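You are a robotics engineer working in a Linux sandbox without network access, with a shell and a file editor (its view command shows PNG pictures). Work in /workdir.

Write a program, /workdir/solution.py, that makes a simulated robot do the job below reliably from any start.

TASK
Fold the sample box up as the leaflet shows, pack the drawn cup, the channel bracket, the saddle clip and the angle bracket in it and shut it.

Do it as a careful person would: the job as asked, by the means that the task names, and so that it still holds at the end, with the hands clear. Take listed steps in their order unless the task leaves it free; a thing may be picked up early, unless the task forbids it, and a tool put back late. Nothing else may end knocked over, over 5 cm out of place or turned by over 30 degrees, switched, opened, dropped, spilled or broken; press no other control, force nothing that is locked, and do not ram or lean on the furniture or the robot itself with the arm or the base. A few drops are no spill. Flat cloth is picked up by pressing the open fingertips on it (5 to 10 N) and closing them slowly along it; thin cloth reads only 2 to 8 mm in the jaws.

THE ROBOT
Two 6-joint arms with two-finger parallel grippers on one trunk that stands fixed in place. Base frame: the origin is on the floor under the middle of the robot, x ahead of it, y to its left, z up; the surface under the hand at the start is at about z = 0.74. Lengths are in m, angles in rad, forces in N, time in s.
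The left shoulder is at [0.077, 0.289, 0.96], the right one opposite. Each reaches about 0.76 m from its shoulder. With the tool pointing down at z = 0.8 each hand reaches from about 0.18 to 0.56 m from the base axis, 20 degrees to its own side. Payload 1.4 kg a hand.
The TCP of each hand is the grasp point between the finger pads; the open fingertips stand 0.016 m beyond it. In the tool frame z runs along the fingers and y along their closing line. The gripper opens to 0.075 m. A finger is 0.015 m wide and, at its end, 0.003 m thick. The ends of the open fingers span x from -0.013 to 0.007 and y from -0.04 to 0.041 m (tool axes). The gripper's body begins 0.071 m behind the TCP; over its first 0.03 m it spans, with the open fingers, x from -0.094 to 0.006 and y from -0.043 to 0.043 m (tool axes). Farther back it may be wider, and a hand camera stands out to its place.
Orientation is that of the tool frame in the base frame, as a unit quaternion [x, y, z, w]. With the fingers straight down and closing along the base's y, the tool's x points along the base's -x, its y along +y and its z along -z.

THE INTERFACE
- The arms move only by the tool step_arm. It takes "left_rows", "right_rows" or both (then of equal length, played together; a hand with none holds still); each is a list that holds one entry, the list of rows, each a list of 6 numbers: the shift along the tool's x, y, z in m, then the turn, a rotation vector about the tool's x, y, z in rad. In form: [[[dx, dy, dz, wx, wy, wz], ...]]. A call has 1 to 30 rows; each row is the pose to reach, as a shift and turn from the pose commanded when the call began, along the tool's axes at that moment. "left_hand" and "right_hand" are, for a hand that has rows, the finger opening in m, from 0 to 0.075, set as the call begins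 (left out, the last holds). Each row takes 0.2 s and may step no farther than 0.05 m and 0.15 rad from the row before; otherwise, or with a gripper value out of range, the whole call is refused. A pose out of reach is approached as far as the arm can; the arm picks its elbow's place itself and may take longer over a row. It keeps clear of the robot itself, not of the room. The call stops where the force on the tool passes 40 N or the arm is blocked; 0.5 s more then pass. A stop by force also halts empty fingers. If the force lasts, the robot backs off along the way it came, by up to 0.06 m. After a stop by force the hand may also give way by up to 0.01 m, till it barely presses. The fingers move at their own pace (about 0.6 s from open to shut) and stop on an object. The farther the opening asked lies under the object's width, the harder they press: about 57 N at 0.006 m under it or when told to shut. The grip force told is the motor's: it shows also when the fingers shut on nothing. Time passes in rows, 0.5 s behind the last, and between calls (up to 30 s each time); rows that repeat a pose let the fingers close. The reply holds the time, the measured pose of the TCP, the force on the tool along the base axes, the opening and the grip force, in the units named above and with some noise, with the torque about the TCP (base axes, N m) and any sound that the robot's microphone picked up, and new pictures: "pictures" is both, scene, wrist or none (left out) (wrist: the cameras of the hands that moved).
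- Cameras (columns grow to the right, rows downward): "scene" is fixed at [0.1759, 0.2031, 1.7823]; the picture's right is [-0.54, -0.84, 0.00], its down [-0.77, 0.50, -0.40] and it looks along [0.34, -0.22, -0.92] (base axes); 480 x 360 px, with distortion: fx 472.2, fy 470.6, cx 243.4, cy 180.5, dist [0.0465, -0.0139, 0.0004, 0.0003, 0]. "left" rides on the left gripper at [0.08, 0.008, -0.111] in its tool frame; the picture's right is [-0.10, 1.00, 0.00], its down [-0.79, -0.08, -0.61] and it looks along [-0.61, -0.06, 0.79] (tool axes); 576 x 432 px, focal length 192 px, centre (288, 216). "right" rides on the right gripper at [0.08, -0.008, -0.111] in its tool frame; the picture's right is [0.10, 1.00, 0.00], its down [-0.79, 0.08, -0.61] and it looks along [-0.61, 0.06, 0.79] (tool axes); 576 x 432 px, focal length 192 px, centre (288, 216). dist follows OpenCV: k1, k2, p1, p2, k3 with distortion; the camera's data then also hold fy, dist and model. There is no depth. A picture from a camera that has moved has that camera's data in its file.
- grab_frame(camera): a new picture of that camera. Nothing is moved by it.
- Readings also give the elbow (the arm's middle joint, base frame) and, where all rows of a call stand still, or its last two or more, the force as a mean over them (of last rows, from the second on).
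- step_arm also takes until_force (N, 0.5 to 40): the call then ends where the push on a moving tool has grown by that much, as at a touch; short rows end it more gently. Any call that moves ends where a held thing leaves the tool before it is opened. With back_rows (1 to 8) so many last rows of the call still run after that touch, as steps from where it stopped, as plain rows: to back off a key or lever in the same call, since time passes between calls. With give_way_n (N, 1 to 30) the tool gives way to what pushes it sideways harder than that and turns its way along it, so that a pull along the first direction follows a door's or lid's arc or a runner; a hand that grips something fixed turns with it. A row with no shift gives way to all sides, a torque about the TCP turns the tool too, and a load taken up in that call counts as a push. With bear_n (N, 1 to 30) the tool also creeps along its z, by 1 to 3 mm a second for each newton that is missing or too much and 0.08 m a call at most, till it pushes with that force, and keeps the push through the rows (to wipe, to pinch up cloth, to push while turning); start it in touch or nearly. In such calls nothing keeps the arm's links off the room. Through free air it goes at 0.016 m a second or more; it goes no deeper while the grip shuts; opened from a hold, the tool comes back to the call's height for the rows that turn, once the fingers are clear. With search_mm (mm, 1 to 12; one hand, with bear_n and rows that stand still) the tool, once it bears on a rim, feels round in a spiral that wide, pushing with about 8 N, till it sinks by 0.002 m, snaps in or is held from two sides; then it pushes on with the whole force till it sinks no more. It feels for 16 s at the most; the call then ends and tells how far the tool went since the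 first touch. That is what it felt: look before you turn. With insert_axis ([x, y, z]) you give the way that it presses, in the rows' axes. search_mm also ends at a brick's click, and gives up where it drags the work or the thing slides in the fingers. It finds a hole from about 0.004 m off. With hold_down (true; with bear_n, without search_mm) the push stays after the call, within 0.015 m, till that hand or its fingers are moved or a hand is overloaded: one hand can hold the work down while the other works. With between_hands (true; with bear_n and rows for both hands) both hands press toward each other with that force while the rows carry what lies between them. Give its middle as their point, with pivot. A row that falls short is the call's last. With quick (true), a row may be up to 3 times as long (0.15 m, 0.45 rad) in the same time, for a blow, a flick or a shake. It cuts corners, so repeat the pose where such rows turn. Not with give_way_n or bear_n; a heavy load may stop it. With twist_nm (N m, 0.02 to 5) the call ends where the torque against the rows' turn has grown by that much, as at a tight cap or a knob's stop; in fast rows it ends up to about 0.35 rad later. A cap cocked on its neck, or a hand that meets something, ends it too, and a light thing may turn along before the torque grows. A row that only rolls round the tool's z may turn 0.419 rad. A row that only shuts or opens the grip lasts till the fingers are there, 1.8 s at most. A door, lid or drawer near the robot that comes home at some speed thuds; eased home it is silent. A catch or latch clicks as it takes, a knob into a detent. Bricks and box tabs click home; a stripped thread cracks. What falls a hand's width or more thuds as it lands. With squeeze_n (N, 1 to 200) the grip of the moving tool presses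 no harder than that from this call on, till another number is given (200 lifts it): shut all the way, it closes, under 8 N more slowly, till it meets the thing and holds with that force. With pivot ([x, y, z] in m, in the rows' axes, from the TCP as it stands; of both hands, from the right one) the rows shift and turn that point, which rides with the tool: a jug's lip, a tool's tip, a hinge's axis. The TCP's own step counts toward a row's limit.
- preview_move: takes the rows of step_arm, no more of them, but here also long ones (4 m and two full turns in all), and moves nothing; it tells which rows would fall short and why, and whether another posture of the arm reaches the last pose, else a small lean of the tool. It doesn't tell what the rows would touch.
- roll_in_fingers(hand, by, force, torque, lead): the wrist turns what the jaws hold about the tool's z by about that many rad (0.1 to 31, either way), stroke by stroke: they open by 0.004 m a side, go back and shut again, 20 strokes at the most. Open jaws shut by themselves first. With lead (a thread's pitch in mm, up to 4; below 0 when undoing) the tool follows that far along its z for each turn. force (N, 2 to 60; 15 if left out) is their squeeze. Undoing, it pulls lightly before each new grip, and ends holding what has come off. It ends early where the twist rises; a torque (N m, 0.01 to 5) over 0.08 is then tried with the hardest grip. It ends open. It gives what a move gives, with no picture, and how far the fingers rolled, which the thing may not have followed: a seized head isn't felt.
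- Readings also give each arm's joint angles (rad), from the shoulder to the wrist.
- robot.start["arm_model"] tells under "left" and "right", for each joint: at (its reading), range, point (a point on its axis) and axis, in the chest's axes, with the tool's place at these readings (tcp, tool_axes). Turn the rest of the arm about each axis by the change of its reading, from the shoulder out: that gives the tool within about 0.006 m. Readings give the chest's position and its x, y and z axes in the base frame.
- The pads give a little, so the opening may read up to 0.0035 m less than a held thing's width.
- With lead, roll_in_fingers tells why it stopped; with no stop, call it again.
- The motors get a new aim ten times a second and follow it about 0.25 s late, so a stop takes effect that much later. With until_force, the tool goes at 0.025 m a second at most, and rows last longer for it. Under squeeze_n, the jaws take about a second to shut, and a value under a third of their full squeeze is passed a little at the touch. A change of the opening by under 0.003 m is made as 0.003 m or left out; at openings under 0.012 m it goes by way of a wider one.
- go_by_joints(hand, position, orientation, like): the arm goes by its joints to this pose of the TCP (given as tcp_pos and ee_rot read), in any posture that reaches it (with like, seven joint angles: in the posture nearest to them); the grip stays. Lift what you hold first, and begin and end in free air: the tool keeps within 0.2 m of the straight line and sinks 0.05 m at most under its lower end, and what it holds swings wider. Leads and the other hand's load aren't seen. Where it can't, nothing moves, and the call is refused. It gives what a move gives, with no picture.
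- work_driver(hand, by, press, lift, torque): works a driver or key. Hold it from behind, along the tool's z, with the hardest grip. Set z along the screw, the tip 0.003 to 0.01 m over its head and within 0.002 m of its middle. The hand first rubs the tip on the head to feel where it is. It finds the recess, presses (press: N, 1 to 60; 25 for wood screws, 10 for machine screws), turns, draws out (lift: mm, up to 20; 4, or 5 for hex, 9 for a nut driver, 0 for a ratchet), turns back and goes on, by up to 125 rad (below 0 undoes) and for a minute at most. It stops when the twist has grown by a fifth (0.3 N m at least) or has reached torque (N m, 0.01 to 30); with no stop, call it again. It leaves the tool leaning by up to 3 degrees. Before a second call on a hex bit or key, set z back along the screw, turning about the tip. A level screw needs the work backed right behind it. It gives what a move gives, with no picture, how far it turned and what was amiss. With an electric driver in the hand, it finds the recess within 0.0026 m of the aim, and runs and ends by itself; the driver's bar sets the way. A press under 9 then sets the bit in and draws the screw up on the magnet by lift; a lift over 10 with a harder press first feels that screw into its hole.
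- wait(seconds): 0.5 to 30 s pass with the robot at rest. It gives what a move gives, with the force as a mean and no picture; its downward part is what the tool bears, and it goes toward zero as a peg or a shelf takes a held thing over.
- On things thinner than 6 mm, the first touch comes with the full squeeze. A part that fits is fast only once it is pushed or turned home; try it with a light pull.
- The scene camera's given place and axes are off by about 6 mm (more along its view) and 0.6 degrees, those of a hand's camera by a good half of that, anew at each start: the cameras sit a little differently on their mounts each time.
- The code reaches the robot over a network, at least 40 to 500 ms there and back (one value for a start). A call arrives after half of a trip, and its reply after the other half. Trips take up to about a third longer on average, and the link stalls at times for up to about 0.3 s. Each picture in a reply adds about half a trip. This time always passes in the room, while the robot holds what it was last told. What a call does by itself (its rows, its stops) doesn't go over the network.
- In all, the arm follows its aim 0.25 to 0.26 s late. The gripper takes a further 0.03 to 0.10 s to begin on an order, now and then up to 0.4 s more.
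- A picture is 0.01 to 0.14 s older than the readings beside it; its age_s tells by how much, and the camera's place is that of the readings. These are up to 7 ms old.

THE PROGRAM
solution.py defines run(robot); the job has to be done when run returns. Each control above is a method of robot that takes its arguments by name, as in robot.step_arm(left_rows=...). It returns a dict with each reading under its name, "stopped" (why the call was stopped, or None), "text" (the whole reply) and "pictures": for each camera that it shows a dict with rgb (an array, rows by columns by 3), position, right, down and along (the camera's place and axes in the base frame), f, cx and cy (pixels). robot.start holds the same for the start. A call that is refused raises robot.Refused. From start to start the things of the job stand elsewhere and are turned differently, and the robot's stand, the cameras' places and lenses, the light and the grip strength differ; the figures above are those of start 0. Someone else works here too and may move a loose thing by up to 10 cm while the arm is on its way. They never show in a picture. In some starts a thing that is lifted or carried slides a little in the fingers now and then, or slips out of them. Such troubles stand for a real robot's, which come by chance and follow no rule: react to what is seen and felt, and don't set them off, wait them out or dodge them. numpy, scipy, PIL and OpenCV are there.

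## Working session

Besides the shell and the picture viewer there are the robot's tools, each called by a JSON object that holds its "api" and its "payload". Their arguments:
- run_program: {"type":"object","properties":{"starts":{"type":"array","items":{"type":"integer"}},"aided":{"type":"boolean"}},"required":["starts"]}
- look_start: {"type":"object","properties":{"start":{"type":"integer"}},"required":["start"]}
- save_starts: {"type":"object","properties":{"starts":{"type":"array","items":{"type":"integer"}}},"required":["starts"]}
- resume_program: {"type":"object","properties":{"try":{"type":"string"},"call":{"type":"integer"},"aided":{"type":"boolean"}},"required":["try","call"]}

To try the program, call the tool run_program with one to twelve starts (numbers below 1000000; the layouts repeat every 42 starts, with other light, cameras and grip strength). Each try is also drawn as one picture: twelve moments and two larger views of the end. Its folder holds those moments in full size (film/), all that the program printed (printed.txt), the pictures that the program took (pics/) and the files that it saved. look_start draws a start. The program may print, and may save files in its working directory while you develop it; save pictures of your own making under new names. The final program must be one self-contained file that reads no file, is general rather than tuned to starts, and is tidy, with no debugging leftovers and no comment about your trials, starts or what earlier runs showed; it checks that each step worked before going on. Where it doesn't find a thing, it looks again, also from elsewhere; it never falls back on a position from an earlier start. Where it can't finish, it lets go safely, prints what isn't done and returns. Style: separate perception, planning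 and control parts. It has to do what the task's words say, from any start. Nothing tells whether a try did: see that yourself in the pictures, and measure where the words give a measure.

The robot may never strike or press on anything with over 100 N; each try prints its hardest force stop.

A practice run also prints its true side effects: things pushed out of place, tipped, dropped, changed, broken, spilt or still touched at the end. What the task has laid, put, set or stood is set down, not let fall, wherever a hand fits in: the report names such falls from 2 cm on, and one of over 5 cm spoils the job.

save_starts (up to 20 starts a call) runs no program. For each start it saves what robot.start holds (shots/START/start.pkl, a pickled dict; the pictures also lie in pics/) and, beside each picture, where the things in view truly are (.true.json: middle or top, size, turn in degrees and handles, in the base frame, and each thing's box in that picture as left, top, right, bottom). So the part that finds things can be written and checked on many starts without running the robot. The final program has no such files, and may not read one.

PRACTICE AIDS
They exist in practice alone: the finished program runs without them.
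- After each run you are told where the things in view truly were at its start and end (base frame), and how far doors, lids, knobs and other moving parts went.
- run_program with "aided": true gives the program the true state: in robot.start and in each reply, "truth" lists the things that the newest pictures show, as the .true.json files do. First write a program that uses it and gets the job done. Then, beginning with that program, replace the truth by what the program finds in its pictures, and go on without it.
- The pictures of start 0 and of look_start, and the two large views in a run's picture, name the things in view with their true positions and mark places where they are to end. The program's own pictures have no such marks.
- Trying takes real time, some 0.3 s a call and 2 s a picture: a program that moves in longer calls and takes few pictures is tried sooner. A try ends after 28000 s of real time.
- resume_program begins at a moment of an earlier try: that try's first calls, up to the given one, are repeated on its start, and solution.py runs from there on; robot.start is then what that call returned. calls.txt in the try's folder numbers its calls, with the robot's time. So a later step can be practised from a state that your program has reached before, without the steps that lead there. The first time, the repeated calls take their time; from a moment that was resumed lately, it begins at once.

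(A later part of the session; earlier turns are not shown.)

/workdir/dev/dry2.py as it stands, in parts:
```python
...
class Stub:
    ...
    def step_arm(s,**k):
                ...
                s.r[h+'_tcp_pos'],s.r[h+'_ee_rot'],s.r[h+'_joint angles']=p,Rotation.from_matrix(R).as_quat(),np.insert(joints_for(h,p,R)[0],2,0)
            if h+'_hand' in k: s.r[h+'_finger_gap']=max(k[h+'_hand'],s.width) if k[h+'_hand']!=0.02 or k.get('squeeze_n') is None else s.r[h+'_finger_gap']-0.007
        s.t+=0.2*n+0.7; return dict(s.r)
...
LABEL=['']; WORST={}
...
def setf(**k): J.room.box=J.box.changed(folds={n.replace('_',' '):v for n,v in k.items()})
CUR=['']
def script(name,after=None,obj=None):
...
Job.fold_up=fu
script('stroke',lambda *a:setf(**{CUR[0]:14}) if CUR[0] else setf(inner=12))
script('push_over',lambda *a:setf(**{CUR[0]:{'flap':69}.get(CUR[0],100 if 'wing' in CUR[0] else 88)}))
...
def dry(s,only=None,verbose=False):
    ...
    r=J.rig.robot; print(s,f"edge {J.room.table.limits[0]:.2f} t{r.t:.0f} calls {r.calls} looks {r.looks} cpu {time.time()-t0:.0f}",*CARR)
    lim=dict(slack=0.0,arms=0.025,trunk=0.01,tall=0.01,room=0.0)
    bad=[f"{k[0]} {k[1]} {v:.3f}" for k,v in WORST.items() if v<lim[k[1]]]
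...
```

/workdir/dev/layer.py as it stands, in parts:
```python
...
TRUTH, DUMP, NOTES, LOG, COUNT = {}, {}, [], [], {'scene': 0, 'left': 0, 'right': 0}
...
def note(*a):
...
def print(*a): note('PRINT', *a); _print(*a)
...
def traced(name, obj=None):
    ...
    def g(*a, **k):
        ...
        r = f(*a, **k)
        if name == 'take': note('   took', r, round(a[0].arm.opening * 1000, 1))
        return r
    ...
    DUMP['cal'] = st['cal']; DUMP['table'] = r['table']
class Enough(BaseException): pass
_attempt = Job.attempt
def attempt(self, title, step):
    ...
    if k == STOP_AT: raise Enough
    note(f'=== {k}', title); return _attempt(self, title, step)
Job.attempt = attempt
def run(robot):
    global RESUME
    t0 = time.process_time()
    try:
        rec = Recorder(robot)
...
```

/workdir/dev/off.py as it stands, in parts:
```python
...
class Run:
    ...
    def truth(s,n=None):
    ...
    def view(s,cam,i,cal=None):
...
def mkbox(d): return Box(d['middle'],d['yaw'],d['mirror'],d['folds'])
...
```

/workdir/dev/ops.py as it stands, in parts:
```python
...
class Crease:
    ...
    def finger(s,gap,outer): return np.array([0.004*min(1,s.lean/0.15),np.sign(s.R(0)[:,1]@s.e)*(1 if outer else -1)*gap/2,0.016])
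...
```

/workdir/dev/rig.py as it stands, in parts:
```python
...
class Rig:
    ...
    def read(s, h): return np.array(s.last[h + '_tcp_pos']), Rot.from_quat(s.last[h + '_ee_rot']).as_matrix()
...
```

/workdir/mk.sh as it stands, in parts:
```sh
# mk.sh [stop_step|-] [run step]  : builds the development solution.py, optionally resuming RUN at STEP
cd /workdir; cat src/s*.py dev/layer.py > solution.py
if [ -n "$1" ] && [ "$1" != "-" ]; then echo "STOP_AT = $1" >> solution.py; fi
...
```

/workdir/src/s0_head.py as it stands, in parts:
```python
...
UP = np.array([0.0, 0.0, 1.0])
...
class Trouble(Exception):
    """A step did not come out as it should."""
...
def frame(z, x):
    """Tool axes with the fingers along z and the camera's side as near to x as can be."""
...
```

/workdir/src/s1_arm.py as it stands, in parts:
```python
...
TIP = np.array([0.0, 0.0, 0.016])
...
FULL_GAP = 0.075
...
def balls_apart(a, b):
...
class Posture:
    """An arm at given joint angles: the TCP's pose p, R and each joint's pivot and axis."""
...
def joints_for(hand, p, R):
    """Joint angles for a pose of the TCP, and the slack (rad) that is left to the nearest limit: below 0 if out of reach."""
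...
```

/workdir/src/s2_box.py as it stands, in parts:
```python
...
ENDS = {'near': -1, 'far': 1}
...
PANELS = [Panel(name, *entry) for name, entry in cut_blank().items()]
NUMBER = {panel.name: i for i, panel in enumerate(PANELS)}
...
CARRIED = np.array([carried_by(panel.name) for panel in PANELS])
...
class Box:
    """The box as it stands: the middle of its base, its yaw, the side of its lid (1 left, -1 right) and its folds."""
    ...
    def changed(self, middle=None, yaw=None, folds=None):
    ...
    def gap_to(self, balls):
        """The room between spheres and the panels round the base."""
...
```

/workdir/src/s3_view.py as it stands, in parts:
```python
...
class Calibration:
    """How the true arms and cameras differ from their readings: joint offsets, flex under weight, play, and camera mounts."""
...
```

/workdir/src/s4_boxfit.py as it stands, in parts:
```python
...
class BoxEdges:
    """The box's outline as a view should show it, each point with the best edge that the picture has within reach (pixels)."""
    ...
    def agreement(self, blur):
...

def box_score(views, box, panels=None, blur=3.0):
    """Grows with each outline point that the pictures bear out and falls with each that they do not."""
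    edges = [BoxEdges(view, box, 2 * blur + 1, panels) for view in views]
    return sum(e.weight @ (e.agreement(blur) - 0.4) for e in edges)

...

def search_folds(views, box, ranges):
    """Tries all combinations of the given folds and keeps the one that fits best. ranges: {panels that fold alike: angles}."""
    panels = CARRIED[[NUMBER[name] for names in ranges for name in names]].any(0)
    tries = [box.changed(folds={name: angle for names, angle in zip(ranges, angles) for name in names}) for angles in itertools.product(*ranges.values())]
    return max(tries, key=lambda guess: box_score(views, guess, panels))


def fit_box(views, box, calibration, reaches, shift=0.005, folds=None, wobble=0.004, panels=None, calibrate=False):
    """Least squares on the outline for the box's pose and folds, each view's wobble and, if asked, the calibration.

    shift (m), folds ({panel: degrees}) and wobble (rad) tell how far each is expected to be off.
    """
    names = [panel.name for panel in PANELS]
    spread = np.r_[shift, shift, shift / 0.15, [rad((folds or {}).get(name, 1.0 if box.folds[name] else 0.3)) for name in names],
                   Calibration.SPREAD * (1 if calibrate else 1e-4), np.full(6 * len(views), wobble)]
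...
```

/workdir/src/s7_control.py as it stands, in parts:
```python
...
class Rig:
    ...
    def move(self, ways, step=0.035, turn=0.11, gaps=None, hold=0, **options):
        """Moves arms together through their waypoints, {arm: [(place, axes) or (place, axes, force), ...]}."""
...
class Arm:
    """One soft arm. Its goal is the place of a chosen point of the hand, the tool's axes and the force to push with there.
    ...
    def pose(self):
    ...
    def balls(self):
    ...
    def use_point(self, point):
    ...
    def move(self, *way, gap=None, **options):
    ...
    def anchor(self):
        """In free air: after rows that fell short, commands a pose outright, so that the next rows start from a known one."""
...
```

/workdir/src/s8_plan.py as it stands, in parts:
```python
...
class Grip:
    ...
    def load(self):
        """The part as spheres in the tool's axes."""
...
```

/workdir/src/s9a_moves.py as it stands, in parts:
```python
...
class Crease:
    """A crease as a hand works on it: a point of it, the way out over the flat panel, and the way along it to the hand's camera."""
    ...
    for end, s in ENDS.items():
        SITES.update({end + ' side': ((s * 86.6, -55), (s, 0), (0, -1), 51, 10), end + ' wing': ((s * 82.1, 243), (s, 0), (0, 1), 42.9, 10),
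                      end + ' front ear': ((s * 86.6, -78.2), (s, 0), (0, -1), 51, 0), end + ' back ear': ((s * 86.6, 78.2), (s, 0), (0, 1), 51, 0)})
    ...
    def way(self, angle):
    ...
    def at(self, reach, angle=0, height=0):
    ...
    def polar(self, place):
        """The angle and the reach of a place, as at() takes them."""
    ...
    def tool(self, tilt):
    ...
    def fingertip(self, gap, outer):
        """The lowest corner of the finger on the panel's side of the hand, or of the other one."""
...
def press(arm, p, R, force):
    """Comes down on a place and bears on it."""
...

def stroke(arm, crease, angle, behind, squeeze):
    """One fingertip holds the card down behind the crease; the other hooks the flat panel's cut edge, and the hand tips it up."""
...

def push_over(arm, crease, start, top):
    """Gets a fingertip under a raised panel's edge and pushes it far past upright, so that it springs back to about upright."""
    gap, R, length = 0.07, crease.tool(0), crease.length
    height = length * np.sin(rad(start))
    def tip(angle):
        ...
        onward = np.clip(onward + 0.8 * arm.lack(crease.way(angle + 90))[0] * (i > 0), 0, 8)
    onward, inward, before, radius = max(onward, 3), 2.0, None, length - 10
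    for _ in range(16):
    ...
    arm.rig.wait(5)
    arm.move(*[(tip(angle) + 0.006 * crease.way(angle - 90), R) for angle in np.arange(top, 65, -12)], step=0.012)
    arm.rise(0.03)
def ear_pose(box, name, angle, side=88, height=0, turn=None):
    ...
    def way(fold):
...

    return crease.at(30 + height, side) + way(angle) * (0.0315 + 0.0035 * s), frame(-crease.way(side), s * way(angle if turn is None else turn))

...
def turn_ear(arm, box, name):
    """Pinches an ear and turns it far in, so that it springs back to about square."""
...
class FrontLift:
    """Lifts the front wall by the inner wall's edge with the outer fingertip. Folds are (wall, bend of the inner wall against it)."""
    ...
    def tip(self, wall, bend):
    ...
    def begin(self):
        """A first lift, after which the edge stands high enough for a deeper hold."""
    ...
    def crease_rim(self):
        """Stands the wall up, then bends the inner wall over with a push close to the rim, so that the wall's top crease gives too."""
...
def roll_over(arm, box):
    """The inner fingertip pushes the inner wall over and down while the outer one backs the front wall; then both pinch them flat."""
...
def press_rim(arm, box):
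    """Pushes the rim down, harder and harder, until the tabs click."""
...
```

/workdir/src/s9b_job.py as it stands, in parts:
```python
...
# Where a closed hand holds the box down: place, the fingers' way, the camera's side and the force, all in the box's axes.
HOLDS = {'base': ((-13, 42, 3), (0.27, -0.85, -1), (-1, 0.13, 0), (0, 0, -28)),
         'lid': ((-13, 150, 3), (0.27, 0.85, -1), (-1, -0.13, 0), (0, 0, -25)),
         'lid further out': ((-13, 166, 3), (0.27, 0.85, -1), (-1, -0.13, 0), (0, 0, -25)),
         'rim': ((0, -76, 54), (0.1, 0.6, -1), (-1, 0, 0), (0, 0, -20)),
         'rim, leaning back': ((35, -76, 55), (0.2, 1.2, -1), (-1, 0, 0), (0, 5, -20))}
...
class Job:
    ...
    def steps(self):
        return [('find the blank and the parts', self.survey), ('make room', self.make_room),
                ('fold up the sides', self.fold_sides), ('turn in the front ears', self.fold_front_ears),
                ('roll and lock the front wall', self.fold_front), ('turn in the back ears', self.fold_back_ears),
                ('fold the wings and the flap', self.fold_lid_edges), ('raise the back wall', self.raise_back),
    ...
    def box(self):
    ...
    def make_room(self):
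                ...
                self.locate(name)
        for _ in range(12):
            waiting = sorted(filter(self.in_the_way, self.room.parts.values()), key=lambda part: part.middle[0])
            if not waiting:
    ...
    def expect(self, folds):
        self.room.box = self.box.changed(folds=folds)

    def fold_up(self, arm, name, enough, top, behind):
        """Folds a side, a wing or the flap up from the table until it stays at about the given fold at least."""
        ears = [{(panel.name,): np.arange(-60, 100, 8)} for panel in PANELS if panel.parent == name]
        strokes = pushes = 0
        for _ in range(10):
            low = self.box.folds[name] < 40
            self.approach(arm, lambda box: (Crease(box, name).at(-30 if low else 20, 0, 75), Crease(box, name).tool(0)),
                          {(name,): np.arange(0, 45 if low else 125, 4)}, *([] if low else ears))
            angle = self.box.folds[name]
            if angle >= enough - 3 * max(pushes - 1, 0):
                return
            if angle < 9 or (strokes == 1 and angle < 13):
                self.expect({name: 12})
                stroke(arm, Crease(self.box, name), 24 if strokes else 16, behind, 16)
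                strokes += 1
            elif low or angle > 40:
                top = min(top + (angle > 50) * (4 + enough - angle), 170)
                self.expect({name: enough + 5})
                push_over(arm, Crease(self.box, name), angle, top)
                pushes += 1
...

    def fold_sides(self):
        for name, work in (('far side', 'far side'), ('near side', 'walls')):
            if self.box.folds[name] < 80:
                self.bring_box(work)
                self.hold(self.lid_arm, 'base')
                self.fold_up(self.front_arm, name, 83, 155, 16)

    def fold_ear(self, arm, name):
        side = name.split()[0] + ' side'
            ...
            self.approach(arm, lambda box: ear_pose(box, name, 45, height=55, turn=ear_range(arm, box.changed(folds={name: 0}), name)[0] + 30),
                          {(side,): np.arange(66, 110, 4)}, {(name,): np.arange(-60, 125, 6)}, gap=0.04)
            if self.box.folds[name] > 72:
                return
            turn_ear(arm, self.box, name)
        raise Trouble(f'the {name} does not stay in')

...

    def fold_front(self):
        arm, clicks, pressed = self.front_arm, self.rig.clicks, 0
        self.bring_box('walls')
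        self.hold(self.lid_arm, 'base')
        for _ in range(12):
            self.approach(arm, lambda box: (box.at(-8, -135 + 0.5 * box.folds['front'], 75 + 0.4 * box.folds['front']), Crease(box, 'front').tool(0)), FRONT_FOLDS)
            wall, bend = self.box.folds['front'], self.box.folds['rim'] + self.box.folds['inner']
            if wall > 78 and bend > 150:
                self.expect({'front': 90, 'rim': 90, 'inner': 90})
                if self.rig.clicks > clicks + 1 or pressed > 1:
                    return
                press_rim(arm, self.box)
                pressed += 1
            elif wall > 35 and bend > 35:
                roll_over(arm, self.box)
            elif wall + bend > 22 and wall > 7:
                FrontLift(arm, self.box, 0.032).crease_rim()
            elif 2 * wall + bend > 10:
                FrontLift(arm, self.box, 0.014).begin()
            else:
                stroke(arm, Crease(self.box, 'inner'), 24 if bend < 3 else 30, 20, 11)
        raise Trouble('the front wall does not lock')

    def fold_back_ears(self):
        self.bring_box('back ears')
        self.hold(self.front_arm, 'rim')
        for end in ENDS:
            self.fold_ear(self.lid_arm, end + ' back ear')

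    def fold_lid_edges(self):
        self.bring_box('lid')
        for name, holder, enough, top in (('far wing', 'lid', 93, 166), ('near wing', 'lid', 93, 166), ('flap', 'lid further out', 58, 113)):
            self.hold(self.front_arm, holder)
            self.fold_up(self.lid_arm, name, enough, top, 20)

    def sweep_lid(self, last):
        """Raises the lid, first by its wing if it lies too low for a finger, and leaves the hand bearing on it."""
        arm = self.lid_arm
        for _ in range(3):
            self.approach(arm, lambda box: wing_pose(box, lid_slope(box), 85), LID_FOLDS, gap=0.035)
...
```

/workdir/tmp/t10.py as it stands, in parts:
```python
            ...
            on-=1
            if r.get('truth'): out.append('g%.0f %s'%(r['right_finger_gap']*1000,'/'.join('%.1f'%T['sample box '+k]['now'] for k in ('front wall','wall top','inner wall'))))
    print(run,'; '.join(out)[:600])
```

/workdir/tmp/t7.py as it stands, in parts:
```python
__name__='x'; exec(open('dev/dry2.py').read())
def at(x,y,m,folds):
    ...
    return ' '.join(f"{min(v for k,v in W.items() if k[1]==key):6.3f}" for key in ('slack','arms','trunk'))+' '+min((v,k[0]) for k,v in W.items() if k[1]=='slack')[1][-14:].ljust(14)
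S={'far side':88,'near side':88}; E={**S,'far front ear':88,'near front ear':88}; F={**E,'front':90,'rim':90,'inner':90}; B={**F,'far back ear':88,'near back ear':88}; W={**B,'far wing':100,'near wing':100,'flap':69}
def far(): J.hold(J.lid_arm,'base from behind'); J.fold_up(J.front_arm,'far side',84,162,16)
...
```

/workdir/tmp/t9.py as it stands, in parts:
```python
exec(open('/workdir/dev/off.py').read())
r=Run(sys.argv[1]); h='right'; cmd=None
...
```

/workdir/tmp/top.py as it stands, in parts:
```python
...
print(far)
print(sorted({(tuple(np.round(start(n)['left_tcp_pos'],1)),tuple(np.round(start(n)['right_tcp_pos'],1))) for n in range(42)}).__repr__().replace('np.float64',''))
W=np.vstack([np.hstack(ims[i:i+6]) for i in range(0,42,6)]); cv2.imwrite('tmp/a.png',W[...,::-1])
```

```bash
cd /workdir; python3 - <<'P'
p='src/s9a_moves.py'; s=open(p).read()
a=s.index('def stroke('); b=s.index('def push_over(')
s=s[:a]+'''def stroke(arm, crease, angle, behind, tilt):
    """One fingertip holds the card down behind the crease; the other hooks the flat panel's cut edge, and the hand tips it up.

    Tells whether the edge stayed on the finger.
    """
    gap = min(FULL_GAP, (crease.length + behind + 7) / 1000)
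    p, level, tipped, force = crease.at(-behind, 0, 1.5), crease.tool(tilt), crease.tool(angle), -24 * UP
    arm.use_point(crease.fingertip(gap, outer=False))
    arm.move((p + 0.02 * UP, level), gap=gap)
    arm.anchor()
    press(arm, p, level, force)
    arm.move(gap=0.02, squeeze_n=16, hold=5)
    arm.point = crease.fingertip(max(arm.opening, gap - 0.01), outer=False)
    arm.move((p, tipped, force), turn=0.05, hold=8)
    hooked = arm.opening > 0.036
    arm.move((p, tipped), (p + 0.007 * UP, tipped), (p + 0.03 * UP, tipped), gap=gap, step=0.012)
    return hooked


def loosen(arm, crease, angles, behind):
    """Strokes a flat panel up to each of the angles, after which its edge stays clear of the table."""
    for angle in angles:
        if not any(stroke(arm, crease, angle, behind, tilt) for tilt in (-3.2, -4.8, -2)):
            raise Trouble('the finger slips off the edge of the card')


'''+s[b:]
a=s.index('    onward, inward, before, radius = max(onward, 3)'); b=s.index("    arm.move(*[(tip(angle) + 0.006 * crease.way(angle - 90), R) for angle in np.arange(top, 65, -12)]")
s=s[:a]+'''    onward, inward, radius, aim, dwell = max(onward, 3), 2.0, length - 10, None, 0
    for _ in range(20):
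        now, reach = crease.polar(arm.pose()[0])
        dwell += now > top - 3 or dwell > 0
        if dwell > 4:
            break
        onward = np.clip(onward + (0 if aim is None else np.clip(0.25 * (aim - now), -2, 1.8)), 0, 15)
        inward, aim = np.clip(inward + 0.3 * (reach - radius), -5, 5), min(now + 12, top)
        arm.move((crease.at(radius, aim), R, onward * crease.way(now + 96) - inward * crease.way(now)), step=0.006, hold=3 * (dwell > 0))
'''+s[b:]
open(p,'w').write(s)

p='src/s9b_job.py'; s=open(p).read()
a=s.index('    def fold_up('); b=s.index('    def fold_sides(')
s=s[:a]+'''    def fold_up(self, arm, name, enough, top, behind):
        """Folds a side, a wing or the flap up from the table until it stays at about the given fold at least."""
        ears = [{(panel.name,): np.arange(-60, 100, 4)} for panel in PANELS if panel.parent == name]
        for pushes in range(5):
            low = self.box.folds[name] < 40
            self.approach(arm, lambda box: (Crease(box, name).at(-30 if low else 20, 0, 75), Crease(box, name).tool(0)),
                          {(name,): np.arange(0, 45 if low else 125, 4)}, *([] if low else ears))
            angle = self.box.folds[name]
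            if angle >= enough - 3 * max(pushes - 1, 0):
                return
            if angle < 8:
                self.expect({name: 12})
                loosen(arm, Crease(self.box, name), (16, 24), behind)
            top = min(top + (angle > 50) * (3 + enough - angle), 170)
            self.expect({name: enough + 5})
            push_over(arm, Crease(self.box, name), max(angle, 12), top)
        raise Trouble(f'the {name} does not stay up')

'''+s[b:]
s=s.replace("self.fold_up(self.front_arm, name, 83, 155, 16)","self.fold_up(self.front_arm, name, 80, 145, 16)").replace("if self.box.folds[name] < 80:","if self.box.folds[name] < 76:")
s=s.replace("""            elif 2 * wall + bend > 10:
                FrontLift(arm, self.box, 0.014).begin()
            else:
                stroke(arm, Crease(self.box, 'inner'), 24 if bend < 3 else 30, 20, 11)
""","""            else:
                if 2 * wall + bend < 10:
                    loosen(arm, Crease(self.box, 'inner'), (22, 31), 15)
                    self.expect({'front': 0, 'rim': 3, 'inner': 9})
                FrontLift(arm, self.box, 0.014).begin()
""")
s=s.replace("{(name,): np.arange(-60, 125, 6)}, gap=0.04)","{(name,): np.arange(-60, 125, 3)}, gap=0.04)")
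s=s.replace("        for _ in range(12):\n            self.approach(arm, lambda box: (box.at(-8","        for _ in range(9):\n            self.approach(arm, lambda box: (box.at(-8")
open(p,'w').write(s)
s=open('dev/dry2.py').read()
s=s.replace("script('stroke',lambda *a:setf(**{CUR[0]:14}) if CUR[0] else setf(inner=12))","script('stroke')")
s=s.replace("lim=dict(slack=0.0,arms=0.025,","lim=dict(slack=0.0,arms=0.04,")
s=s.replace("k[h+'_hand']!=0.02 or k.get('squeeze_n') is None","k[h+'_hand']!=0.02 or k.get('squeeze_n')!=16")
open('dev/dry2.py','w').write(s)
P
python3 dev/dry2.py 10 40 8 21 26 2>&1 | cut -c1-900
cat > tmp/t8.py <<'P'
exec(open('/workdir/dev/off.py').read())
r=Run('052'); cal=Calibration(); cal.values[:]=r.dump['cal']
for i,name in ((11,'near front ear'),(12,'near front ear'),(14,'near front ear'),(15,'near front ear'),(16,'far front ear'),(17,'far front ear')):
    n,seen,before,searches,after=next(l for l in r.dump['looks'] if ('right',i) in [tuple(x) for x in l[1]])
    v=r.view('right',i,cal); b=mkbox(after); fit_box([v],b,cal,(4,3),shift=1e-4)
    print(i,r.truth(n)['sample box '+name.replace('near','left').replace('far','right')]['now'])
    for panels in (CARRIED[NUMBER[name]],None):
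        sc=np.array([box_score([v],b.changed(folds={name:a}),panels) for a in range(-60,125,4)]); print('  ',' '.join('%d'%x for x in sc-np.median(sc)),'best',-60+4*sc.argmax())
P
python3 tmp/t8.py
```

```text
40 edge 0.23 t957 calls 481 looks 55 cpu 31 char0/0 drar0/0 drar0/0 char0/0 sadl0/0 sadl0/0 angl0/0
     parts::travel slack -0.143; sides:far side:stroke arms 0.032; sides:far side:push_over arms 0.036; sides:near side:stroke arms 0.029; sides:near side:push_over arms 0.036; ears::turn_ear arms 0.028; wall::travel room -0.003; flap::travel room -0.003; flap:far wing:stroke arms 0.027; flap:far wing:push_over arms 0.028; flap:near wing:stroke arms 0.025; flap:near wing:push_over arms 0.028; flap:flap:push_over arms 0.026; parts::travel room -0.002; lid::travel room -0.001; lid::tuck_in arms 0.024
8 edge 0.24 t1014 calls 509 looks 60 cpu 35 angl0/0 sadl0/0 drar0/0 char40/0 drar0/0 char0/0 sadl0/0 sadl0/0 angl0/0
     sides:far side:stroke arms 0.032; sides:far side:push_over arms 0.036; sides:near side:stroke arms 0.029; sides:near side:push_over arms 0.036; ears::turn_ear arms 0.028; wall::travel room -0.003; flap::travel room -0.003; flap:far wing:stroke arms 0.027; flap:far wing:push_over arms 0.028; flap:near wing:stroke arms 0.025; flap:near wing:push_over arms 0.028; flap:flap:push_over arms 0.026; parts::travel room -0.002; lid::travel room -0.001; lid::tuck_in arms 0.024
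21 edge 0.15 t993 calls 495 looks 58 cpu 27 char0/0 drar0/0 drar0/0 char0/0 sadl14/0 sadl0/0 angl0/-15
     parts::travel trunk 0.009; sides:far side:stroke arms 0.032; sides:far side:push_over arms 0.036; sides:near side:stroke arms 0.029; sides:near side:push_over arms 0.036; ears::turn_ear arms 0.028; wall::travel room -0.003; flap::travel room -0.003; flap:far wing:stroke arms 0.027; flap:far wing:stroke tall 0.007; flap:far wing:push_over arms 0.028; flap:near wing:stroke arms 0.025; flap:near wing:push_over arms 0.028; flap:flap:stroke arms 0.037; flap:flap:push_over arms 0.026; parts::travel room -0.002; parts::take trunk -0.003; lid::travel room -0.001; lid::tuck_in arms 0.024
26 edge 0.33 t1056 calls 524 looks 62 cpu 24 angl0/0 char12/0 sadl45/0 drar49/0 drar0/0 char0/0 sadl0/0 sadl0/0 angl0/0
     parts::travel slack -0.022; sides:far side:stroke arms 0.032; sides:far side:push_over arms 0.036; sides:near side:stroke arms 0.029; sides:near side:push_over arms 0.036; ears::turn_ear arms 0.028; wall::travel room -0.003; flap::travel room -0.003; flap:far wing:stroke arms 0.027; flap:far wing:push_over arms 0.028; flap:near wing:stroke arms 0.025; flap:near wing:push_over arms 0.028; flap:flap:push_over arms 0.026; parts::travel room -0.002; lid::travel room -0.001; lid::tuck_in arms 0.024
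11 -28.6
   -5 -4 -3 -3 -2 -1 2 8 11 4 0 -1 -2 -1 -1 0 0 0 0 1 0 0 0 0 0 0 0 0 0 0 0 0 0 0 0 0 0 0 0 0 0 0 0 0 1 1 0 best -28
   -4 -3 -2 -2 -1 0 4 10 14 6 2 0 0 0 0 1 0 0 0 0 0 0 0 0 0 0 0 0 0 0 0 0 0 0 0 0 0 0 0 0 0 0 0 0 0 0 0 best -28
12 87.5
   -7 -6 -6 -6 -6 -5 -5 -4 -4 -4 -2 -1 0 1 4 6 3 0 0 0 0 0 0 0 0 0 0 0 0 0 0 0 0 0 0 0 0 3 5 3 2 1 2 2 1 1 0 best 0
   -8 -7 -7 -7 -7 -7 -7 -7 -6 -6 -5 -4 -3 -2 -1 1 1 0 0 0 0 0 0 0 0 0 0 0 0 0 0 0 0 0 0 0 1 3 5 3 2 2 2 2 1 1 0 best 92
14 87.5
   -6 -6 -6 -6 -6 -6 -6 -5 -5 -5 -4 -3 -2 -1 0 3 6 5 2 1 1 1 0 0 0 0 0 0 0 -1 -1 0 0 0 0 0 0 4 4 3 2 1 1 1 1 0 0 best 4
   -7 -7 -7 -7 -7 -6 -6 -6 -5 -5 -5 -4 -4 -3 -2 0 1 3 2 2 1 1 1 0 0 0 0 0 0 -1 0 0 0 0 0 0 1 4 5 3 2 1 2 2 1 1 0 best 92
15 87.5
   -7 -7 -7 -6 -6 -6 -5 -5 -5 -4 -3 -2 -2 0 3 6 5 3 2 1 0 0 0 0 0 0 0 0 0 0 0 0 0 1 1 0 3 6 4 3 1 0 1 1 0 0 0 best 88
   -8 -8 -8 -8 -8 -8 -7 -7 -7 -7 -6 -6 -6 -4 0 1 2 2 2 0 0 0 0 0 0 0 0 0 0 0 0 0 0 1 1 1 3 6 5 3 1 1 1 1 0 0 0 best 88
16 -40.5
   0 0 0 3 8 9 5 1 0 -1 -1 -1 0 0 0 1 4 4 2 0 0 0 0 0 0 0 0 0 0 0 0 0 0 0 0 0 0 0 0 0 0 0 0 0 0 0 1 best -40
   0 0 1 4 9 9 5 1 0 -1 -1 -1 -1 -1 -2 -1 0 2 2 0 0 0 0 0 0 0 0 0 0 0 0 0 1 0 0 0 0 0 0 0 0 0 0 0 0 0 0 best -40
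17 74.2
   -6 -6 -6 -7 -7 -7 -6 -6 -6 -6 -5 -5 -5 -4 -3 -2 -2 0 1 1 0 0 0 0 0 0 0 0 0 0 0 1 2 5 5 2 1 0 0 0 0 0 0 0 0 0 0 best 76
   -6 -6 -6 -7 -7 -7 -6 -6 -6 -6 -7 -7 -7 -8 -8 -8 -8 -5 -2 0 0 0 0 0 0 0 0 0 0 0 0 1 2 5 5 2 1 1 2 1 1 1 1 1 1 2 2 best 76
```

```bash
cd /workdir; cat > tmp/t11.py <<'P'
import sys; sys.argv=['x']
src=open('/workdir/dev/dry2.py').read().split("if __name__")[0]; exec(src)
REC={}
_a=Arm.aim
def aim2(s,p,R,F):
    out=_a(s,p,R,F); REC.setdefault(LABEL[0],[]).append((s.hand,Posture(s.hand,s.q_goal).balls(s.opening),J.room.box)); return out
Arm.aim=aim2
dry(40,10); pickle.dump({k:[(h,b,(x.middle,x.yaw,x.mirror,x.folds)) for h,b,x in v] for k,v in REC.items()},open('/workdir/tmp/rec.pkl','wb')); print(list(REC))
P
python3 tmp/t11.py | tail -1
cat > tmp/t12.py <<'P'
exec(open('/workdir/dev/off.py').read())
REC=pickle.load(open('/workdir/tmp/rec.pkl','rb'))
def opt(labels,hand,places,leans,xs,folds={}):
    B=np.vstack([b for l in labels for h,b,_ in REC[l][::2] if h!=hand]); B=B[np.unique((B[:,:3]/0.006).round().astype(int)@[1,1000,10**6]+(B[:,3]*1000).astype(int)*10**9,return_index=True)[1]]
    box=Box(*REC[labels[-1]][-1][2]).changed(folds=folds); out=[]
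    for pl in places:
        best=[]
        for z in leans:
            for x in xs:
                R=box.tool(z,x); p=box.at(*pl); q,sl=joints_for(hand,p-R@TIP,R); b=Posture(hand,q).balls(0)
                if sl<0.1: continue
                room=box.gap_to(b[b[:,3]>0.005]) if folds else 0.02; d=balls_apart(b,B)
                best.append((min(d,0.05)+2*min(room-0.008,0)+0.01*min(sl,0.3)-0.003*np.hypot(*z[:2]),pl,z,x,round(d,3),round(room,3),round(sl,2)))
        print('  ',max(best)[1:])
xs=[(-1,a,0) for a in (-0.5,-0.13,0.13,0.5)]
print('sides/ears'); opt(['sides:far side:push_over','sides:near side:push_over'],'left',[(-13,42,3),(-10,65,3),(-10,100,3)],[(a,b,-1) for a in (0,0.27) for b in (-0.3,-0.55,-0.85)],xs)
REC['fe']=[r for r in REC['ears::turn_ear'] if r[0]=='right']; REC['be']=[r for r in REC['ears::turn_ear'] if r[0]=='left']
print('front ears'); opt(['fe'],'left',[(-13,42,3),(-10,65,3),(-10,100,3)],[(a,b,-1) for a in (0,0.27) for b in (-0.3,-0.55,-0.85)],xs)
print('back ears'); opt(['be'],'right',[(0,-76,54),(25,-76,54)],[(a,b,-1) for a in (0,0.1,0.27) for b in (0.6,0.85,1.2)],xs)
print('wings'); opt(['flap:far wing:push_over','flap:near wing:push_over'],'right',[(-13,150,3),(-10,140,3),(-10,120,3),(-10,100,3)],[(a,b,-1) for a in (0,0.27) for b in (0.3,0.55,0.85,1.1)],xs,{'lid':0})
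print('flap'); opt(['flap:flap:push_over'],'right',[(-13,166,3),(-13,158,3),(10,166,3),(30,166,3)],[(a,b,-1) for a in (0,0.27,0.5) for b in (0.55,0.85,1.1,1.4)],xs,{'lid':0})
P
python3 tmp/t12.py | sed 's/np.float64//g'
```

```text
     parts::travel slack -0.143; sides:far side:stroke arms 0.032; sides:far side:push_over arms 0.036; sides:near side:stroke arms 0.029; sides:near side:push_over arms 0.036; ears::turn_ear arms 0.028; wall::travel room -0.003; flap::travel room -0.003; flap:far wing:stroke arms 0.027; flap:far wing:push_over arms 0.028; flap:near wing:stroke arms 0.025; flap:near wing:push_over arms 0.028; flap:flap:push_over arms 0.026; parts::travel room -0.002; lid::travel room -0.001; lid::tuck_in arms 0.024Traceback (most recent call last):
  File "/workdir/tmp/t11.py", line 8, in <module>
    dry(40,10); pickle.dump({k:[(h,b,(x.middle,x.yaw,x.mirror,x.folds)) for h,b,x in v] for k,v in REC.items()},open('/workdir/tmp/rec.pkl','wb')); print(list(REC))
                                      ^^^^^^^^
AttributeError: 'NoneType' object has no attribute 'middle'
Traceback (most recent call last):
  File "/workdir/tmp/t12.py", line 2, in <module>
    REC=pickle.load(open('/workdir/tmp/rec.pkl','rb'))
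                    ~~~~^^^^^^^^^^^^^^^^^^^^^^^^^^^^^
FileNotFoundError: [Errno 2] No such file or directory: '/workdir/tmp/rec.pkl'
```

```bash
cd /workdir; sed -i 's/for h,b,x in v\]/for h,b,x in v if x]/' tmp/t11.py; python3 tmp/t11.py | tail -1;  python3 tmp/t12.py | sed 's/np.float64//g'
```

```text
['parts::travel', 'room::travel', 'room::take', 'room::set_down', 'sides::travel', 'sides::drag', 'sides::hold', 'sides:far side:travel', 'sides:far side:stroke', 'sides:far side:push_over', 'sides:near side:travel', 'sides:near side:stroke', 'sides:near side:push_over', 'ears::travel', 'ears::turn_ear', 'wall::travel', 'wall::stroke', 'wall::begin', 'wall::crease_rim', 'wall::roll_over', 'wall::press_rim', 'ears::hold', 'flap::travel', 'flap::slide', 'flap::hold', 'flap:far wing:travel', 'flap:far wing:stroke', 'flap:far wing:push_over', 'flap:near wing:travel', 'flap:near wing:stroke', 'flap:near wing:push_over', 'flap:flap:travel', 'flap:flap:stroke', 'flap:flap:push_over', 'wall::slide', 'wall::hold', 'wall::lift_by_wing', 'wall::sweep', 'wall::ease_back', 'parts::take', 'parts::set_down', 'lid::travel', 'lid::hold', 'lid::sweep', 'lid::straddle', '', 'lid::tuck_in']
sides/ears
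   ((-13, 42, 3), (0, -0.85, -1), (-1, -0.5, 0), (0.045), 0.02, (0.92))
   ((-10, 65, 3), (0, -0.85, -1), (-1, -0.13, 0), (0.061), 0.02, (0.91))
   ((-10, 100, 3), (0, -0.3, -1), (-1, -0.13, 0), (0.057), 0.02, (1.04))
front ears
   ((-13, 42, 3), (0, -0.85, -1), (-1, -0.13, 0), (0.039), 0.02, (0.92))
   ((-10, 65, 3), (0, -0.85, -1), (-1, 0.13, 0), (0.056), 0.02, (0.91))
   ((-10, 100, 3), (0, -0.3, -1), (-1, -0.13, 0), (0.055), 0.02, (1.04))
back ears
   ((0, -76, 54), (0.27, 0.85, -1), (-1, 0.5, 0), (0.053), 0.02, (0.85))
   ((25, -76, 54), (0, 1.2, -1), (-1, 0.5, 0), (0.063), 0.02, (0.66))
wings
   ((-13, 150, 3), (0.27, 1.1, -1), (-1, -0.13, 0), (0.041), (-0.003), (0.93))
   ((-10, 140, 3), (0.27, 1.1, -1), (-1, -0.5, 0), (0.037), (0.004), (0.92))
   ((-10, 120, 3), (0.27, 0.85, -1), (-1, 0.13, 0), (0.059), (0.002), (0.91))
   ((-10, 100, 3), (0.27, 0.85, -1), (-1, 0.5, 0), (0.082), (0.006), (0.86))
flap
   ((-13, 166, 3), (0.27, 1.1, -1), (-1, -0.5, 0), (0.029), (0.001), (0.96))
   ((-13, 158, 3), (0.5, 1.4, -1), (-1, -0.5, 0), (0.049), (-0.005), (0.8))
   ((10, 166, 3), (0.5, 0.85, -1), (-1, -0.13, 0), (0.025), (0.002), (0.94))
   ((30, 166, 3), (0.5, 0.55, -1), (-1, 0.13, 0), (0.009), (0.008), (1.07))
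```

```bash
cd /workdir; python3 - <<'P'
p='src/s9a_moves.py'; s=open(p).read()
s=s.replace("gap, R, length = 0.07, crease.tool(0), crease.length","gap, R, length = (crease.length + 8) / 1000, crease.tool(0), crease.length")
a=s.index('def loosen('); b=s.index('def push_over(')
s=s[:a]+'''def loosen(arm, crease, angles, behind):
    """Strokes a flat panel up to each of the angles, after which its edge stays clear of the table."""
    for angle in angles:
        if not any(stroke(arm, crease, angle, behind, tilt) for tilt in (-3.2, -4.8, -2)):
            raise Trouble('the finger slips off the edge of the card')


'''+s[b:]
s=s.replace("""    return crease.at(30 + height, side) + way(angle) * (0.0315 + 0.0035 * s), frame(-crease.way(side), s * way(angle if turn is None else turn))""",
"""    return crease.at(30 + height, side) + way(angle) * (0.0315 + 0.0035 * s), frame(-crease.way(88), s * way(angle if turn is None else turn))""")
open(p,'w').write(s)

p='src/s9b_job.py'; s=open(p).read()
s=s.replace("""HOLDS = {'base': ((-13, 42, 3), (0.27, -0.85, -1), (-1, 0.13, 0), (0, 0, -28)),""","""HOLDS = {'base': ((-13, 40, 3), (0.1, -0.85, -1), (-1, 0, 0), (0, 0, -28)),
         'back of the base': ((-10, 64, 3), (0.05, -0.85, -1), (-1, 0, 0), (0, 0, -28)),""")
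s=s.replace("'rim': ((0, -76, 54), (0.1, 0.6, -1), (-1, 0, 0), (0, 0, -20))","'rim': ((0, -76, 54), (0.2, 0.75, -1), (-1, 0.4, 0), (0, 0, -20))")
a=s.index('    def fold_up('); b=s.index('    def fold_ear(')
s=s[:a]+'''    def look_at_panel(self, arm, name):
        """Gives the fold of a side, a wing or the flap. A low one shows best from within, a standing one from above."""
        low = self.box.folds[name] < 40
        ears = [{(panel.name,): np.arange(-60, 100, 4)} for panel in PANELS if panel.parent == name and not low]
        self.approach(arm, lambda box: (Crease(box, name).at(-30 if low else 20, 0, 75), Crease(box, name).tool(0)),
                      {(name,): np.arange(0, 45 if low else 125, 4)}, *ears, gap=0.06)
        return self.box.folds[name]

    def start_panel(self, arm, name, behind):
        if self.box.folds[name] < 40 and self.look_at_panel(arm, name) < 8:
            self.expect({name: 12})
            loosen(arm, Crease(self.box, name), (16, 24), behind)

    def fold_up(self, arm, name, enough, top):
        """Pushes a started panel over until it stays at about the given fold at least."""
        for pushes in range(4):
            angle = self.look_at_panel(arm, name)
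            if angle >= enough - 3 * max(pushes - 1, 0):
                return
            if pushes and angle < 8:
                break
            top = min(top + (angle > 50) * (3 + enough - angle), 170)
            self.expect({name: enough + 5})
            push_over(arm, Crease(self.box, name), max(angle, 12), top)
        raise Trouble(f'the {name} does not stay up')

    def fold_sides(self):
        for name, work in (('far side', 'far side'), ('near side', 'walls')):
            if self.box.folds[name] < 76:
                self.bring_box(work)
                self.hold(self.lid_arm, 'back of the base')
                self.start_panel(self.front_arm, name, 16)
                self.fold_up(self.front_arm, name, 80, 145)

'''+s[b:]
s=s.replace("""            turn_ear(arm, self.box, name)
""","""            box = self.box
            self.expect({name: 88})
            turn_ear(arm, box, name)
""")
s=s.replace("""        self.hold(self.lid_arm, 'base')
        for end in ENDS:""","""        self.hold(self.lid_arm, 'back of the base')
        for end in ENDS:""")
a=s.index('    def fold_front(self'); b=s.index('    def fold_back_ears(')
s=s[:a]+'''    def fold_front(self):
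        arm, clicks, pressed = self.front_arm, self.rig.clicks, 0
        self.bring_box('walls')
        self.hold(self.lid_arm, 'base')
        for _ in range(9):
            self.approach(arm, lambda box: (box.at(-8, -135 + 0.5 * box.folds['front'], 75 + 0.4 * box.folds['front']), Crease(box, 'front').tool(0)), FRONT_FOLDS)
            box = self.box
            wall, bend = box.folds['front'], box.folds['rim'] + box.folds['inner']
            if wall > 78 and bend > 150:
                self.expect({'front': 90, 'rim': 90, 'inner': 90})
                if self.rig.clicks > clicks + 1 or pressed > 1:
                    return
                press_rim(arm, box)
                pressed += 1
            elif wall > 35 and bend > 35:
                self.expect({'front': 89, 'rim': 88, 'inner': 88})
                roll_over(arm, box)
            elif wall + bend > 22 and wall > 7:
                self.expect({'front': 52, 'rim': 30, 'inner': 20})
                FrontLift(arm, box, 0.032).crease_rim()
            else:
                if 2 * wall + bend < 10:
                    loosen(arm, Crease(box, 'inner'), (22, 31), 15)
                    box = box.changed(folds={'front': 0, 'rim': 3, 'inner': 9})
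                self.expect({'front': 15, 'rim': 8, 'inner': 12})
                FrontLift(arm, box, 0.014).begin()
        raise Trouble('the front wall does not lock')

'''+s[b:]
a=s.index('    def fold_lid_edges('); b=s.index('    def sweep_lid(')
s=s[:a]+'''    def fold_lid_edges(self):
        self.bring_box('lid')
        self.rest(self.front_arm)
        for name in ('far wing', 'flap', 'near wing'):
            self.start_panel(self.lid_arm, name, 18)
        for name, holder, enough, top in (('near wing', 'lid', 93, 164), ('far wing', 'lid', 93, 164), ('flap', 'lid further out', 58, 113)):
            self.hold(self.front_arm, holder)
            self.fold_up(self.lid_arm, name, enough, top)

'''+s[b:]
open(p,'w').write(s)

p='src/s4_boxfit.py'; s=open(p).read()
a=s.index('def search_folds('); b=s.index('def fit_box(')
s=s[:a]+'''def search_folds(views, box, ranges):
    """Tries all combinations of the given folds and keeps the one that fits best, in doubt the one that was expected.

    ranges: {panels that fold alike: angles}.
    """
    def merit(folds):
        surprise = sum(abs(angle - box.folds[name]) for name, angle in folds.items())
        return box_score(views, box.changed(folds=folds)) - min(surprise / 30, 1.5)

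    tries = [{name: angle for names, angle in zip(ranges, angles) for name in names} for angles in itertools.product(*ranges.values())]
    return box.changed(folds=max(tries, key=merit))


'''+s[b:]
s=s.replace('''def box_score(views, box, panels=None, blur=3.0):
    """Grows with each outline point that the pictures bear out and falls with each that they do not."""
    edges = [BoxEdges(view, box, 2 * blur + 1, panels) for view in views]
    return sum(e.weight @ (e.agreement(blur) - 0.4) for e in edges)''','''def box_score(views, box):
    """Grows with each outline point that the pictures bear out and falls with each that they do not."""
    edges = [BoxEdges(view, box, 7) for view in views]
    return sum(e.weight @ (e.agreement(3.0) - 0.4) for e in edges)''')
open(p,'w').write(s)
s=open('dev/layer.py').read()
s=s.replace("    note(f'=== {k}', title); return _attempt(self, title, step)","""    note(f'=== {k}', title)
    def counted():
        TRIES[k] = TRIES.get(k, 0) + 1
        if TRIES[k] > MAX_TRIES: raise Enough
        step()
    return _attempt(self, title, counted)""").replace("class Enough","TRIES = {}; MAX_TRIES = 2\nclass Enough").replace("        if name == 'take':","        if name == 'stroke': NOTES[-1] += f' -> {r}'\n        if name == 'take':")
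open('dev/layer.py','w').write(s)
P
python3 dev/dry2.py 10 40 21 2>&1 | cut -c1-900; sh mk.sh - 049 2
```

```text
40 edge 0.23 t1000 calls 496 looks 61 cpu 37 char0/0 drar0/0 drar0/0 char0/0 sadl0/0 sadl0/0 angl0/0
     parts::travel slack -0.143; wall::travel room -0.003; flap::travel room -0.003; flap:near wing:push_over arms 0.029; flap:far wing:push_over arms 0.028; parts::travel room -0.002; lid::travel room -0.001; lid::tuck_in arms 0.024
21 edge 0.15 t1039 calls 511 looks 64 cpu 39 char0/0 drar0/0 drar0/0 char0/0 sadl14/0 sadl0/0 angl0/-15
     parts::travel trunk 0.009; wall::travel room -0.003; flap::travel room -0.003; flap::stroke tall 0.007; flap:near wing:push_over arms 0.029; flap:far wing:push_over arms 0.028; parts::travel room -0.002; parts::take trunk -0.003; lid::travel room -0.001; lid::tuck_in arms 0.024
resume 049_start40 call 86
```

```bash
cd /workdir; sed -i "s/end + ' wing': ((s \* 82.1, 243), (s, 0), (0, 1), 42.9, 10)/end + ' wing': ((s * 82.1, 249), (s, 0), (0, 1), 42.9, 12)/" src/s9a_moves.py; sed -i "s/'lid': ((-13, 150, 3), (0.27, 0.85, -1)/'lid': ((-13, 150, 3), (0.27, 0.92, -1)/" src/s9b_job.py; python3 dev/dry2.py 7 40 21 2>&1 | cut -c1-900; sh mk.sh - 049 2
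```

```text
40 edge 0.23 t703 calls 361 looks 40 cpu 11 char0/0 drar0/0
     flap::travel room -0.003
21 edge 0.15 t746 calls 376 looks 43 cpu 14 char0/0 drar0/0
     flap::travel room -0.003; flap::stroke tall 0.007
resume 049_start40 call 86
```

{"api": "resume_program", "payload": {"try": "049_start40", "call": 86, "aided": true}}

```text
start 40: the program ran to its end; ended at 707 s after 342 calls; force stops 2, the hardest at 40 N; side effects: none; picture: runs/054_start40/film.png
truly, at the start (base frame, m): sample box middle [0.407, -0.031, 0.741], turned -6.0 degrees; drawn cup middle [0.383, -0.358, 0.749], turned 87.0 degrees; sample box inside top [0.407, -0.029, 0.743], turned -6.0 degrees; channel bracket middle [0.32, -0.323, 0.749], turned 113.0 degrees; saddle clip middle [0.374, 0.359, 0.749], turned -81.0 degrees; angle bracket middle [0.492, 0.403, 0.749], turned 139.0 degrees; sample box left front ear middle [0.284, -0.126, 0.741], turned to -0.0 degrees (shut 90.0, open 0.0); sample box front wall middle [0.395, -0.137, 0.741], turned to -0.0 degrees (shut 90.0, open 0.0); sample box left side middle [0.295, -0.019, 0.741], turned to 0.0 degrees (shut 90.0, open 0.0); sample box wall top middle [0.392, -0.166, 0.741], turned to -0.0 degrees (shut 90.0, open 0.0); sample box inner wall middle [0.389, -0.194, 0.741], turned to -0.0 degrees (shut 90.0, open 0.0); sample box left back ear middle [0.307, 0.087, 0.741], turned to 0.0 degrees (shut 90.0, open 0.0); sample box left lid wing middle [0.328, 0.191, 0.741], turned to 0.0 degrees (shut 90.0, open 0.0); sample box right front ear middle [0.507, -0.149, 0.741], turned to -0.0 degrees (shut 90.0, open 0.0); sample box back wall middle [0.418, 0.076, 0.741], turned to -0.0 degrees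 (shut 90.0, open 0.0); sample box right side middle [0.518, -0.042, 0.741], turned to 0.0 degrees (shut 90.0, open 0.0)
truly, at the end (base frame, m): sample box middle [0.381, -0.051, 0.741], turned -1.0 degrees; drawn cup middle [0.449, -0.422, 0.749], turned 88.0 degrees; sample box inside top [0.381, -0.05, 0.743], turned -1.0 degrees; channel bracket middle [0.349, -0.459, 0.749], turned 111.0 degrees; saddle clip middle [0.374, 0.359, 0.749], turned -81.0 degrees; angle bracket middle [0.492, 0.403, 0.749], turned 139.0 degrees; sample box lid flap middle [0.384, 0.255, 0.742], turned to 0.1 degrees (shut 90.0, open 0.0); sample box wall top middle [0.38, -0.164, 0.785], turned to 50.8 degrees (shut 90.0, open 0.0); sample box left lid wing middle [0.281, 0.162, 0.742], turned to 0.3 degrees (shut 90.0, open 0.0); sample box inner wall middle [0.38, -0.139, 0.794], turned to 64.6 degrees (shut 90.0, open 0.0); sample box front wall middle [0.38, -0.149, 0.761], turned to 50.8 degrees (shut 90.0, open 0.0); sample box left front ear middle [0.321, -0.13, 0.77], turned to 87.7 degrees (shut 90.0, open 0.0); sample box lid middle [0.383, 0.158, 0.741], turned to -0.0 degrees (shut 90.0, open 0.0); sample box right front ear middle [0.439, -0.133, 0.769], turned to 84.4 degrees (shut 90.0, open 0.0); sample box right lid wing middle [0.485, 0.16, 0.742], turned to 0.1 degrees (shut 90.0, open 0.0); sample box left back ear middle [0.291, 0.056, 0.767], turned to -5.0 degrees (shut 90.0, open 0.0)
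truly, parts that move: sample box left front ear turns from 90 (shut) to 0 (open) degrees: -0 at the start, -17.7 to 149.2 on the way, 87.7 at the end; sample box front wall turns from 90 (shut) to 0 (open) degrees: -0 at the start, -0.3 to 92.2 on the way, 50.8 at the end; sample box left side turns from 90 (shut) to 0 (open) degrees: 0 at the start, 0 to 142.6 on the way, 84.9 at the end; sample box wall top turns from 90 (shut) to 0 (open) degrees: -0 at the start, -0.1 to 96.2 on the way, 50.8 at the end; sample box inner wall turns from 90 (shut) to 0 (open) degrees: -0 at the start, -1 to 119.8 on the way, 64.6 at the end; sample box left back ear turns from 90 (shut) to 0 (open) degrees: 0 at the start, -17.7 to 0.2 on the way, -5 at the end; sample box left lid wing turns from 90 (shut) to 0 (open) degrees: 0 at the start, 0 to 0.4 on the way, 0.3 at the end; sample box right front ear turns from 90 (shut) to 0 (open) degrees: -0 at the start, -24.9 to 141.6 on the way, 84.4 at the end
Trying to roll and lock the front wall: stopped in row 2 (right hand): the force on the tool passed its limit at 40 N (the readings are from after the stop); the commanded pose is now the measured one
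Trying to roll and lock the front wall: stopped in row 1 (right hand): the force on the tool passed its limit at 40 N (the readings are from after the stop); the commanded pose is now the measured one
```

```bash
cd /workdir; cut -c1-150 runs/054_start40/notes.txt
```

```text
[86 t145] === 2 fold up the sides
[90 t155] drag
[94 t162] look r1 q0.83:104 at 381,-56,-0 err 2,-2,0 w1
[97 t167] look l1 q0.86:69 at 380,-55,-0 err 0,-1,0 w3
[106 t182] look r2 q0.84:75 at 378,-54,0 err -2,0,1 w2 fs=-2(0)
[106 t182] stroke 16 16 -3 -> True
[115 t202] stroke 24 16 -3 -> True
[123 t224] look r3 q0.82:76 at 378,-53,0 err -2,0,1 w1 fs=8(11)
[123 t224] push_over 12 145
[156 t257] look r4 q0.63:80 at 376,-53,-1 err -2,0,0 w1 fs=76(76) ffe=0(0) fbe=-9(-8)
[156 t257] push_over 76 152
[184 t287] look r5 q0.76:100 at 375,-53,-1 err -2,-0,0 w1 fs=85(86) ffe=-10(-11) fbe=-10(-10)
[188 t297] look r6 q0.74:67 at 376,-52,-2 err -2,1,-0 w1
[188 t297] slide far side
[200 t310] look r7 q0.73:66 at 388,-49,-0 err -2,1,0 w1
[204 t322] look l2 q0.89:77 at 390,-51,-0 err 0,-1,0 w3
[210 t334] look r8 q0.89:87 at 388,-49,0 err -2,1,0 w2 ns=1(0)
[210 t334] stroke 16 16 -3
[214 t340]    > right hand out of reach, approached as far as the arm can: row 10 (row 10: the arm would meet the robot's body; short by 0.011 m and 0
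[217 t353] stroke 24 16 -3
[223 t361]    > right hand out of reach, approached as far as the arm can: row 10 (row 10: the arm would meet the robot's body; short by 0.01 m and 0.
[229 t378] look r9 q0.86:79 at 389,-50,-0 err -1,-0,0 w0 ns=19(14)
[229 t378] push_over 19 145
[260 t410] look r10 q0.90:96 at 390,-49,0 err -2,1,-0 w1 ns=85(84) nfe=-5(-5) nbe=-2(-5) fs=89(86)
[260 t410] === 3 turn in the front ears
[263 t418] look r11 q0.86:81 at 395,-53,1 err 3,-4,0 w0 ns=80(84) nfe=-5(-5)
[263 t418] turn_ear near front ear
[274 t442] look r12 q0.87:98 at 394,-53,0 err 2,-2,-0 w2 ns=82(84) nfe=89(87)
[277 t449] look r13 q0.89:127 at 390,-52,1 err -1,-1,0 w1 ns=87(84) fs=88(86) ffe=-11(-11)
[277 t449] turn_ear far front ear
[288 t474] look r14 q0.89:127 at 391,-52,0 err -1,-1,-0 w1 nfe=85(87) nbe=-6(-5) fs=89(87) ffe=83(83)
[288 t474] === 4 roll and lock the front wall
[292 t482] look l3 q0.73:106 at 392,-52,1 err 0,-1,0 w3
[297 t490] look r15 q0.91:106 at 393,-54,1 err 1,-3,-0 w1 fr=0(0) ri=-1(-0) in=-0(0)
[297 t490] stroke 22 15 -3 -> True
[306 t512] stroke 31 15 -3 -> True
[315 t534] begin
[329 t554] look r16 q0.91:106 at 392,-54,0 err 1,-3,-0 w2 fr=12(13) ri=9(1) in=10(15)
[329 t554] crease_rim
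[358 t593] look r17 q0.83:130 at 392,-51,1 err 1,-1,-0 w0 fr=54(52) ri=22(33) in=21(16)
[358 t593] roll_over
[374 t617] look r18 q0.91:106 at 392,-51,1 err 1,-0,0 w1 fr=54(53) ri=59(50) in=55(63) ffe=79(85)
[374 t617] roll_over
[390 t640] look r19 q0.82:113 at 392,-51,1 err 0,-0,0 w0 fr=53(53) ri=43(51) in=43(64) ffe=79(85)
[390 t640] roll_over
[397 t652]    > stopped in row 2 (right hand): the force on the tool passed its limit at 40 N (the readings are from after the stop); the commanded po
[397 t652] PRINT Trying to roll and lock the front wall: stopped in row 2 (right hand): the force on the tool passed its limit at 40 N (the readings a
[397 t652] let_go
[407 t672] look l4 q0.68:124 at 389,-60,1 err -0,-11,0 w3 fr=85(52) ri=88(51) in=88(64) ffe=79(85)
[412 t680] look r20 q0.79:118 at 389,-49,0 err -0,0,-0 w1 fr=52(52) ri=37(51) in=43(64) ffe=79(84)
[412 t680] roll_over
[420 t692]    > stopped in row 1 (right hand): the force on the tool passed its limit at 40 N (the readings are from after the stop); the commanded po
[420 t692] PRINT Trying to roll and lock the front wall: stopped in row 1 (right hand): the force on the tool passed its limit at 40 N (the readings a
[420 t692] let_go
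[428 t706] cpu 24
```

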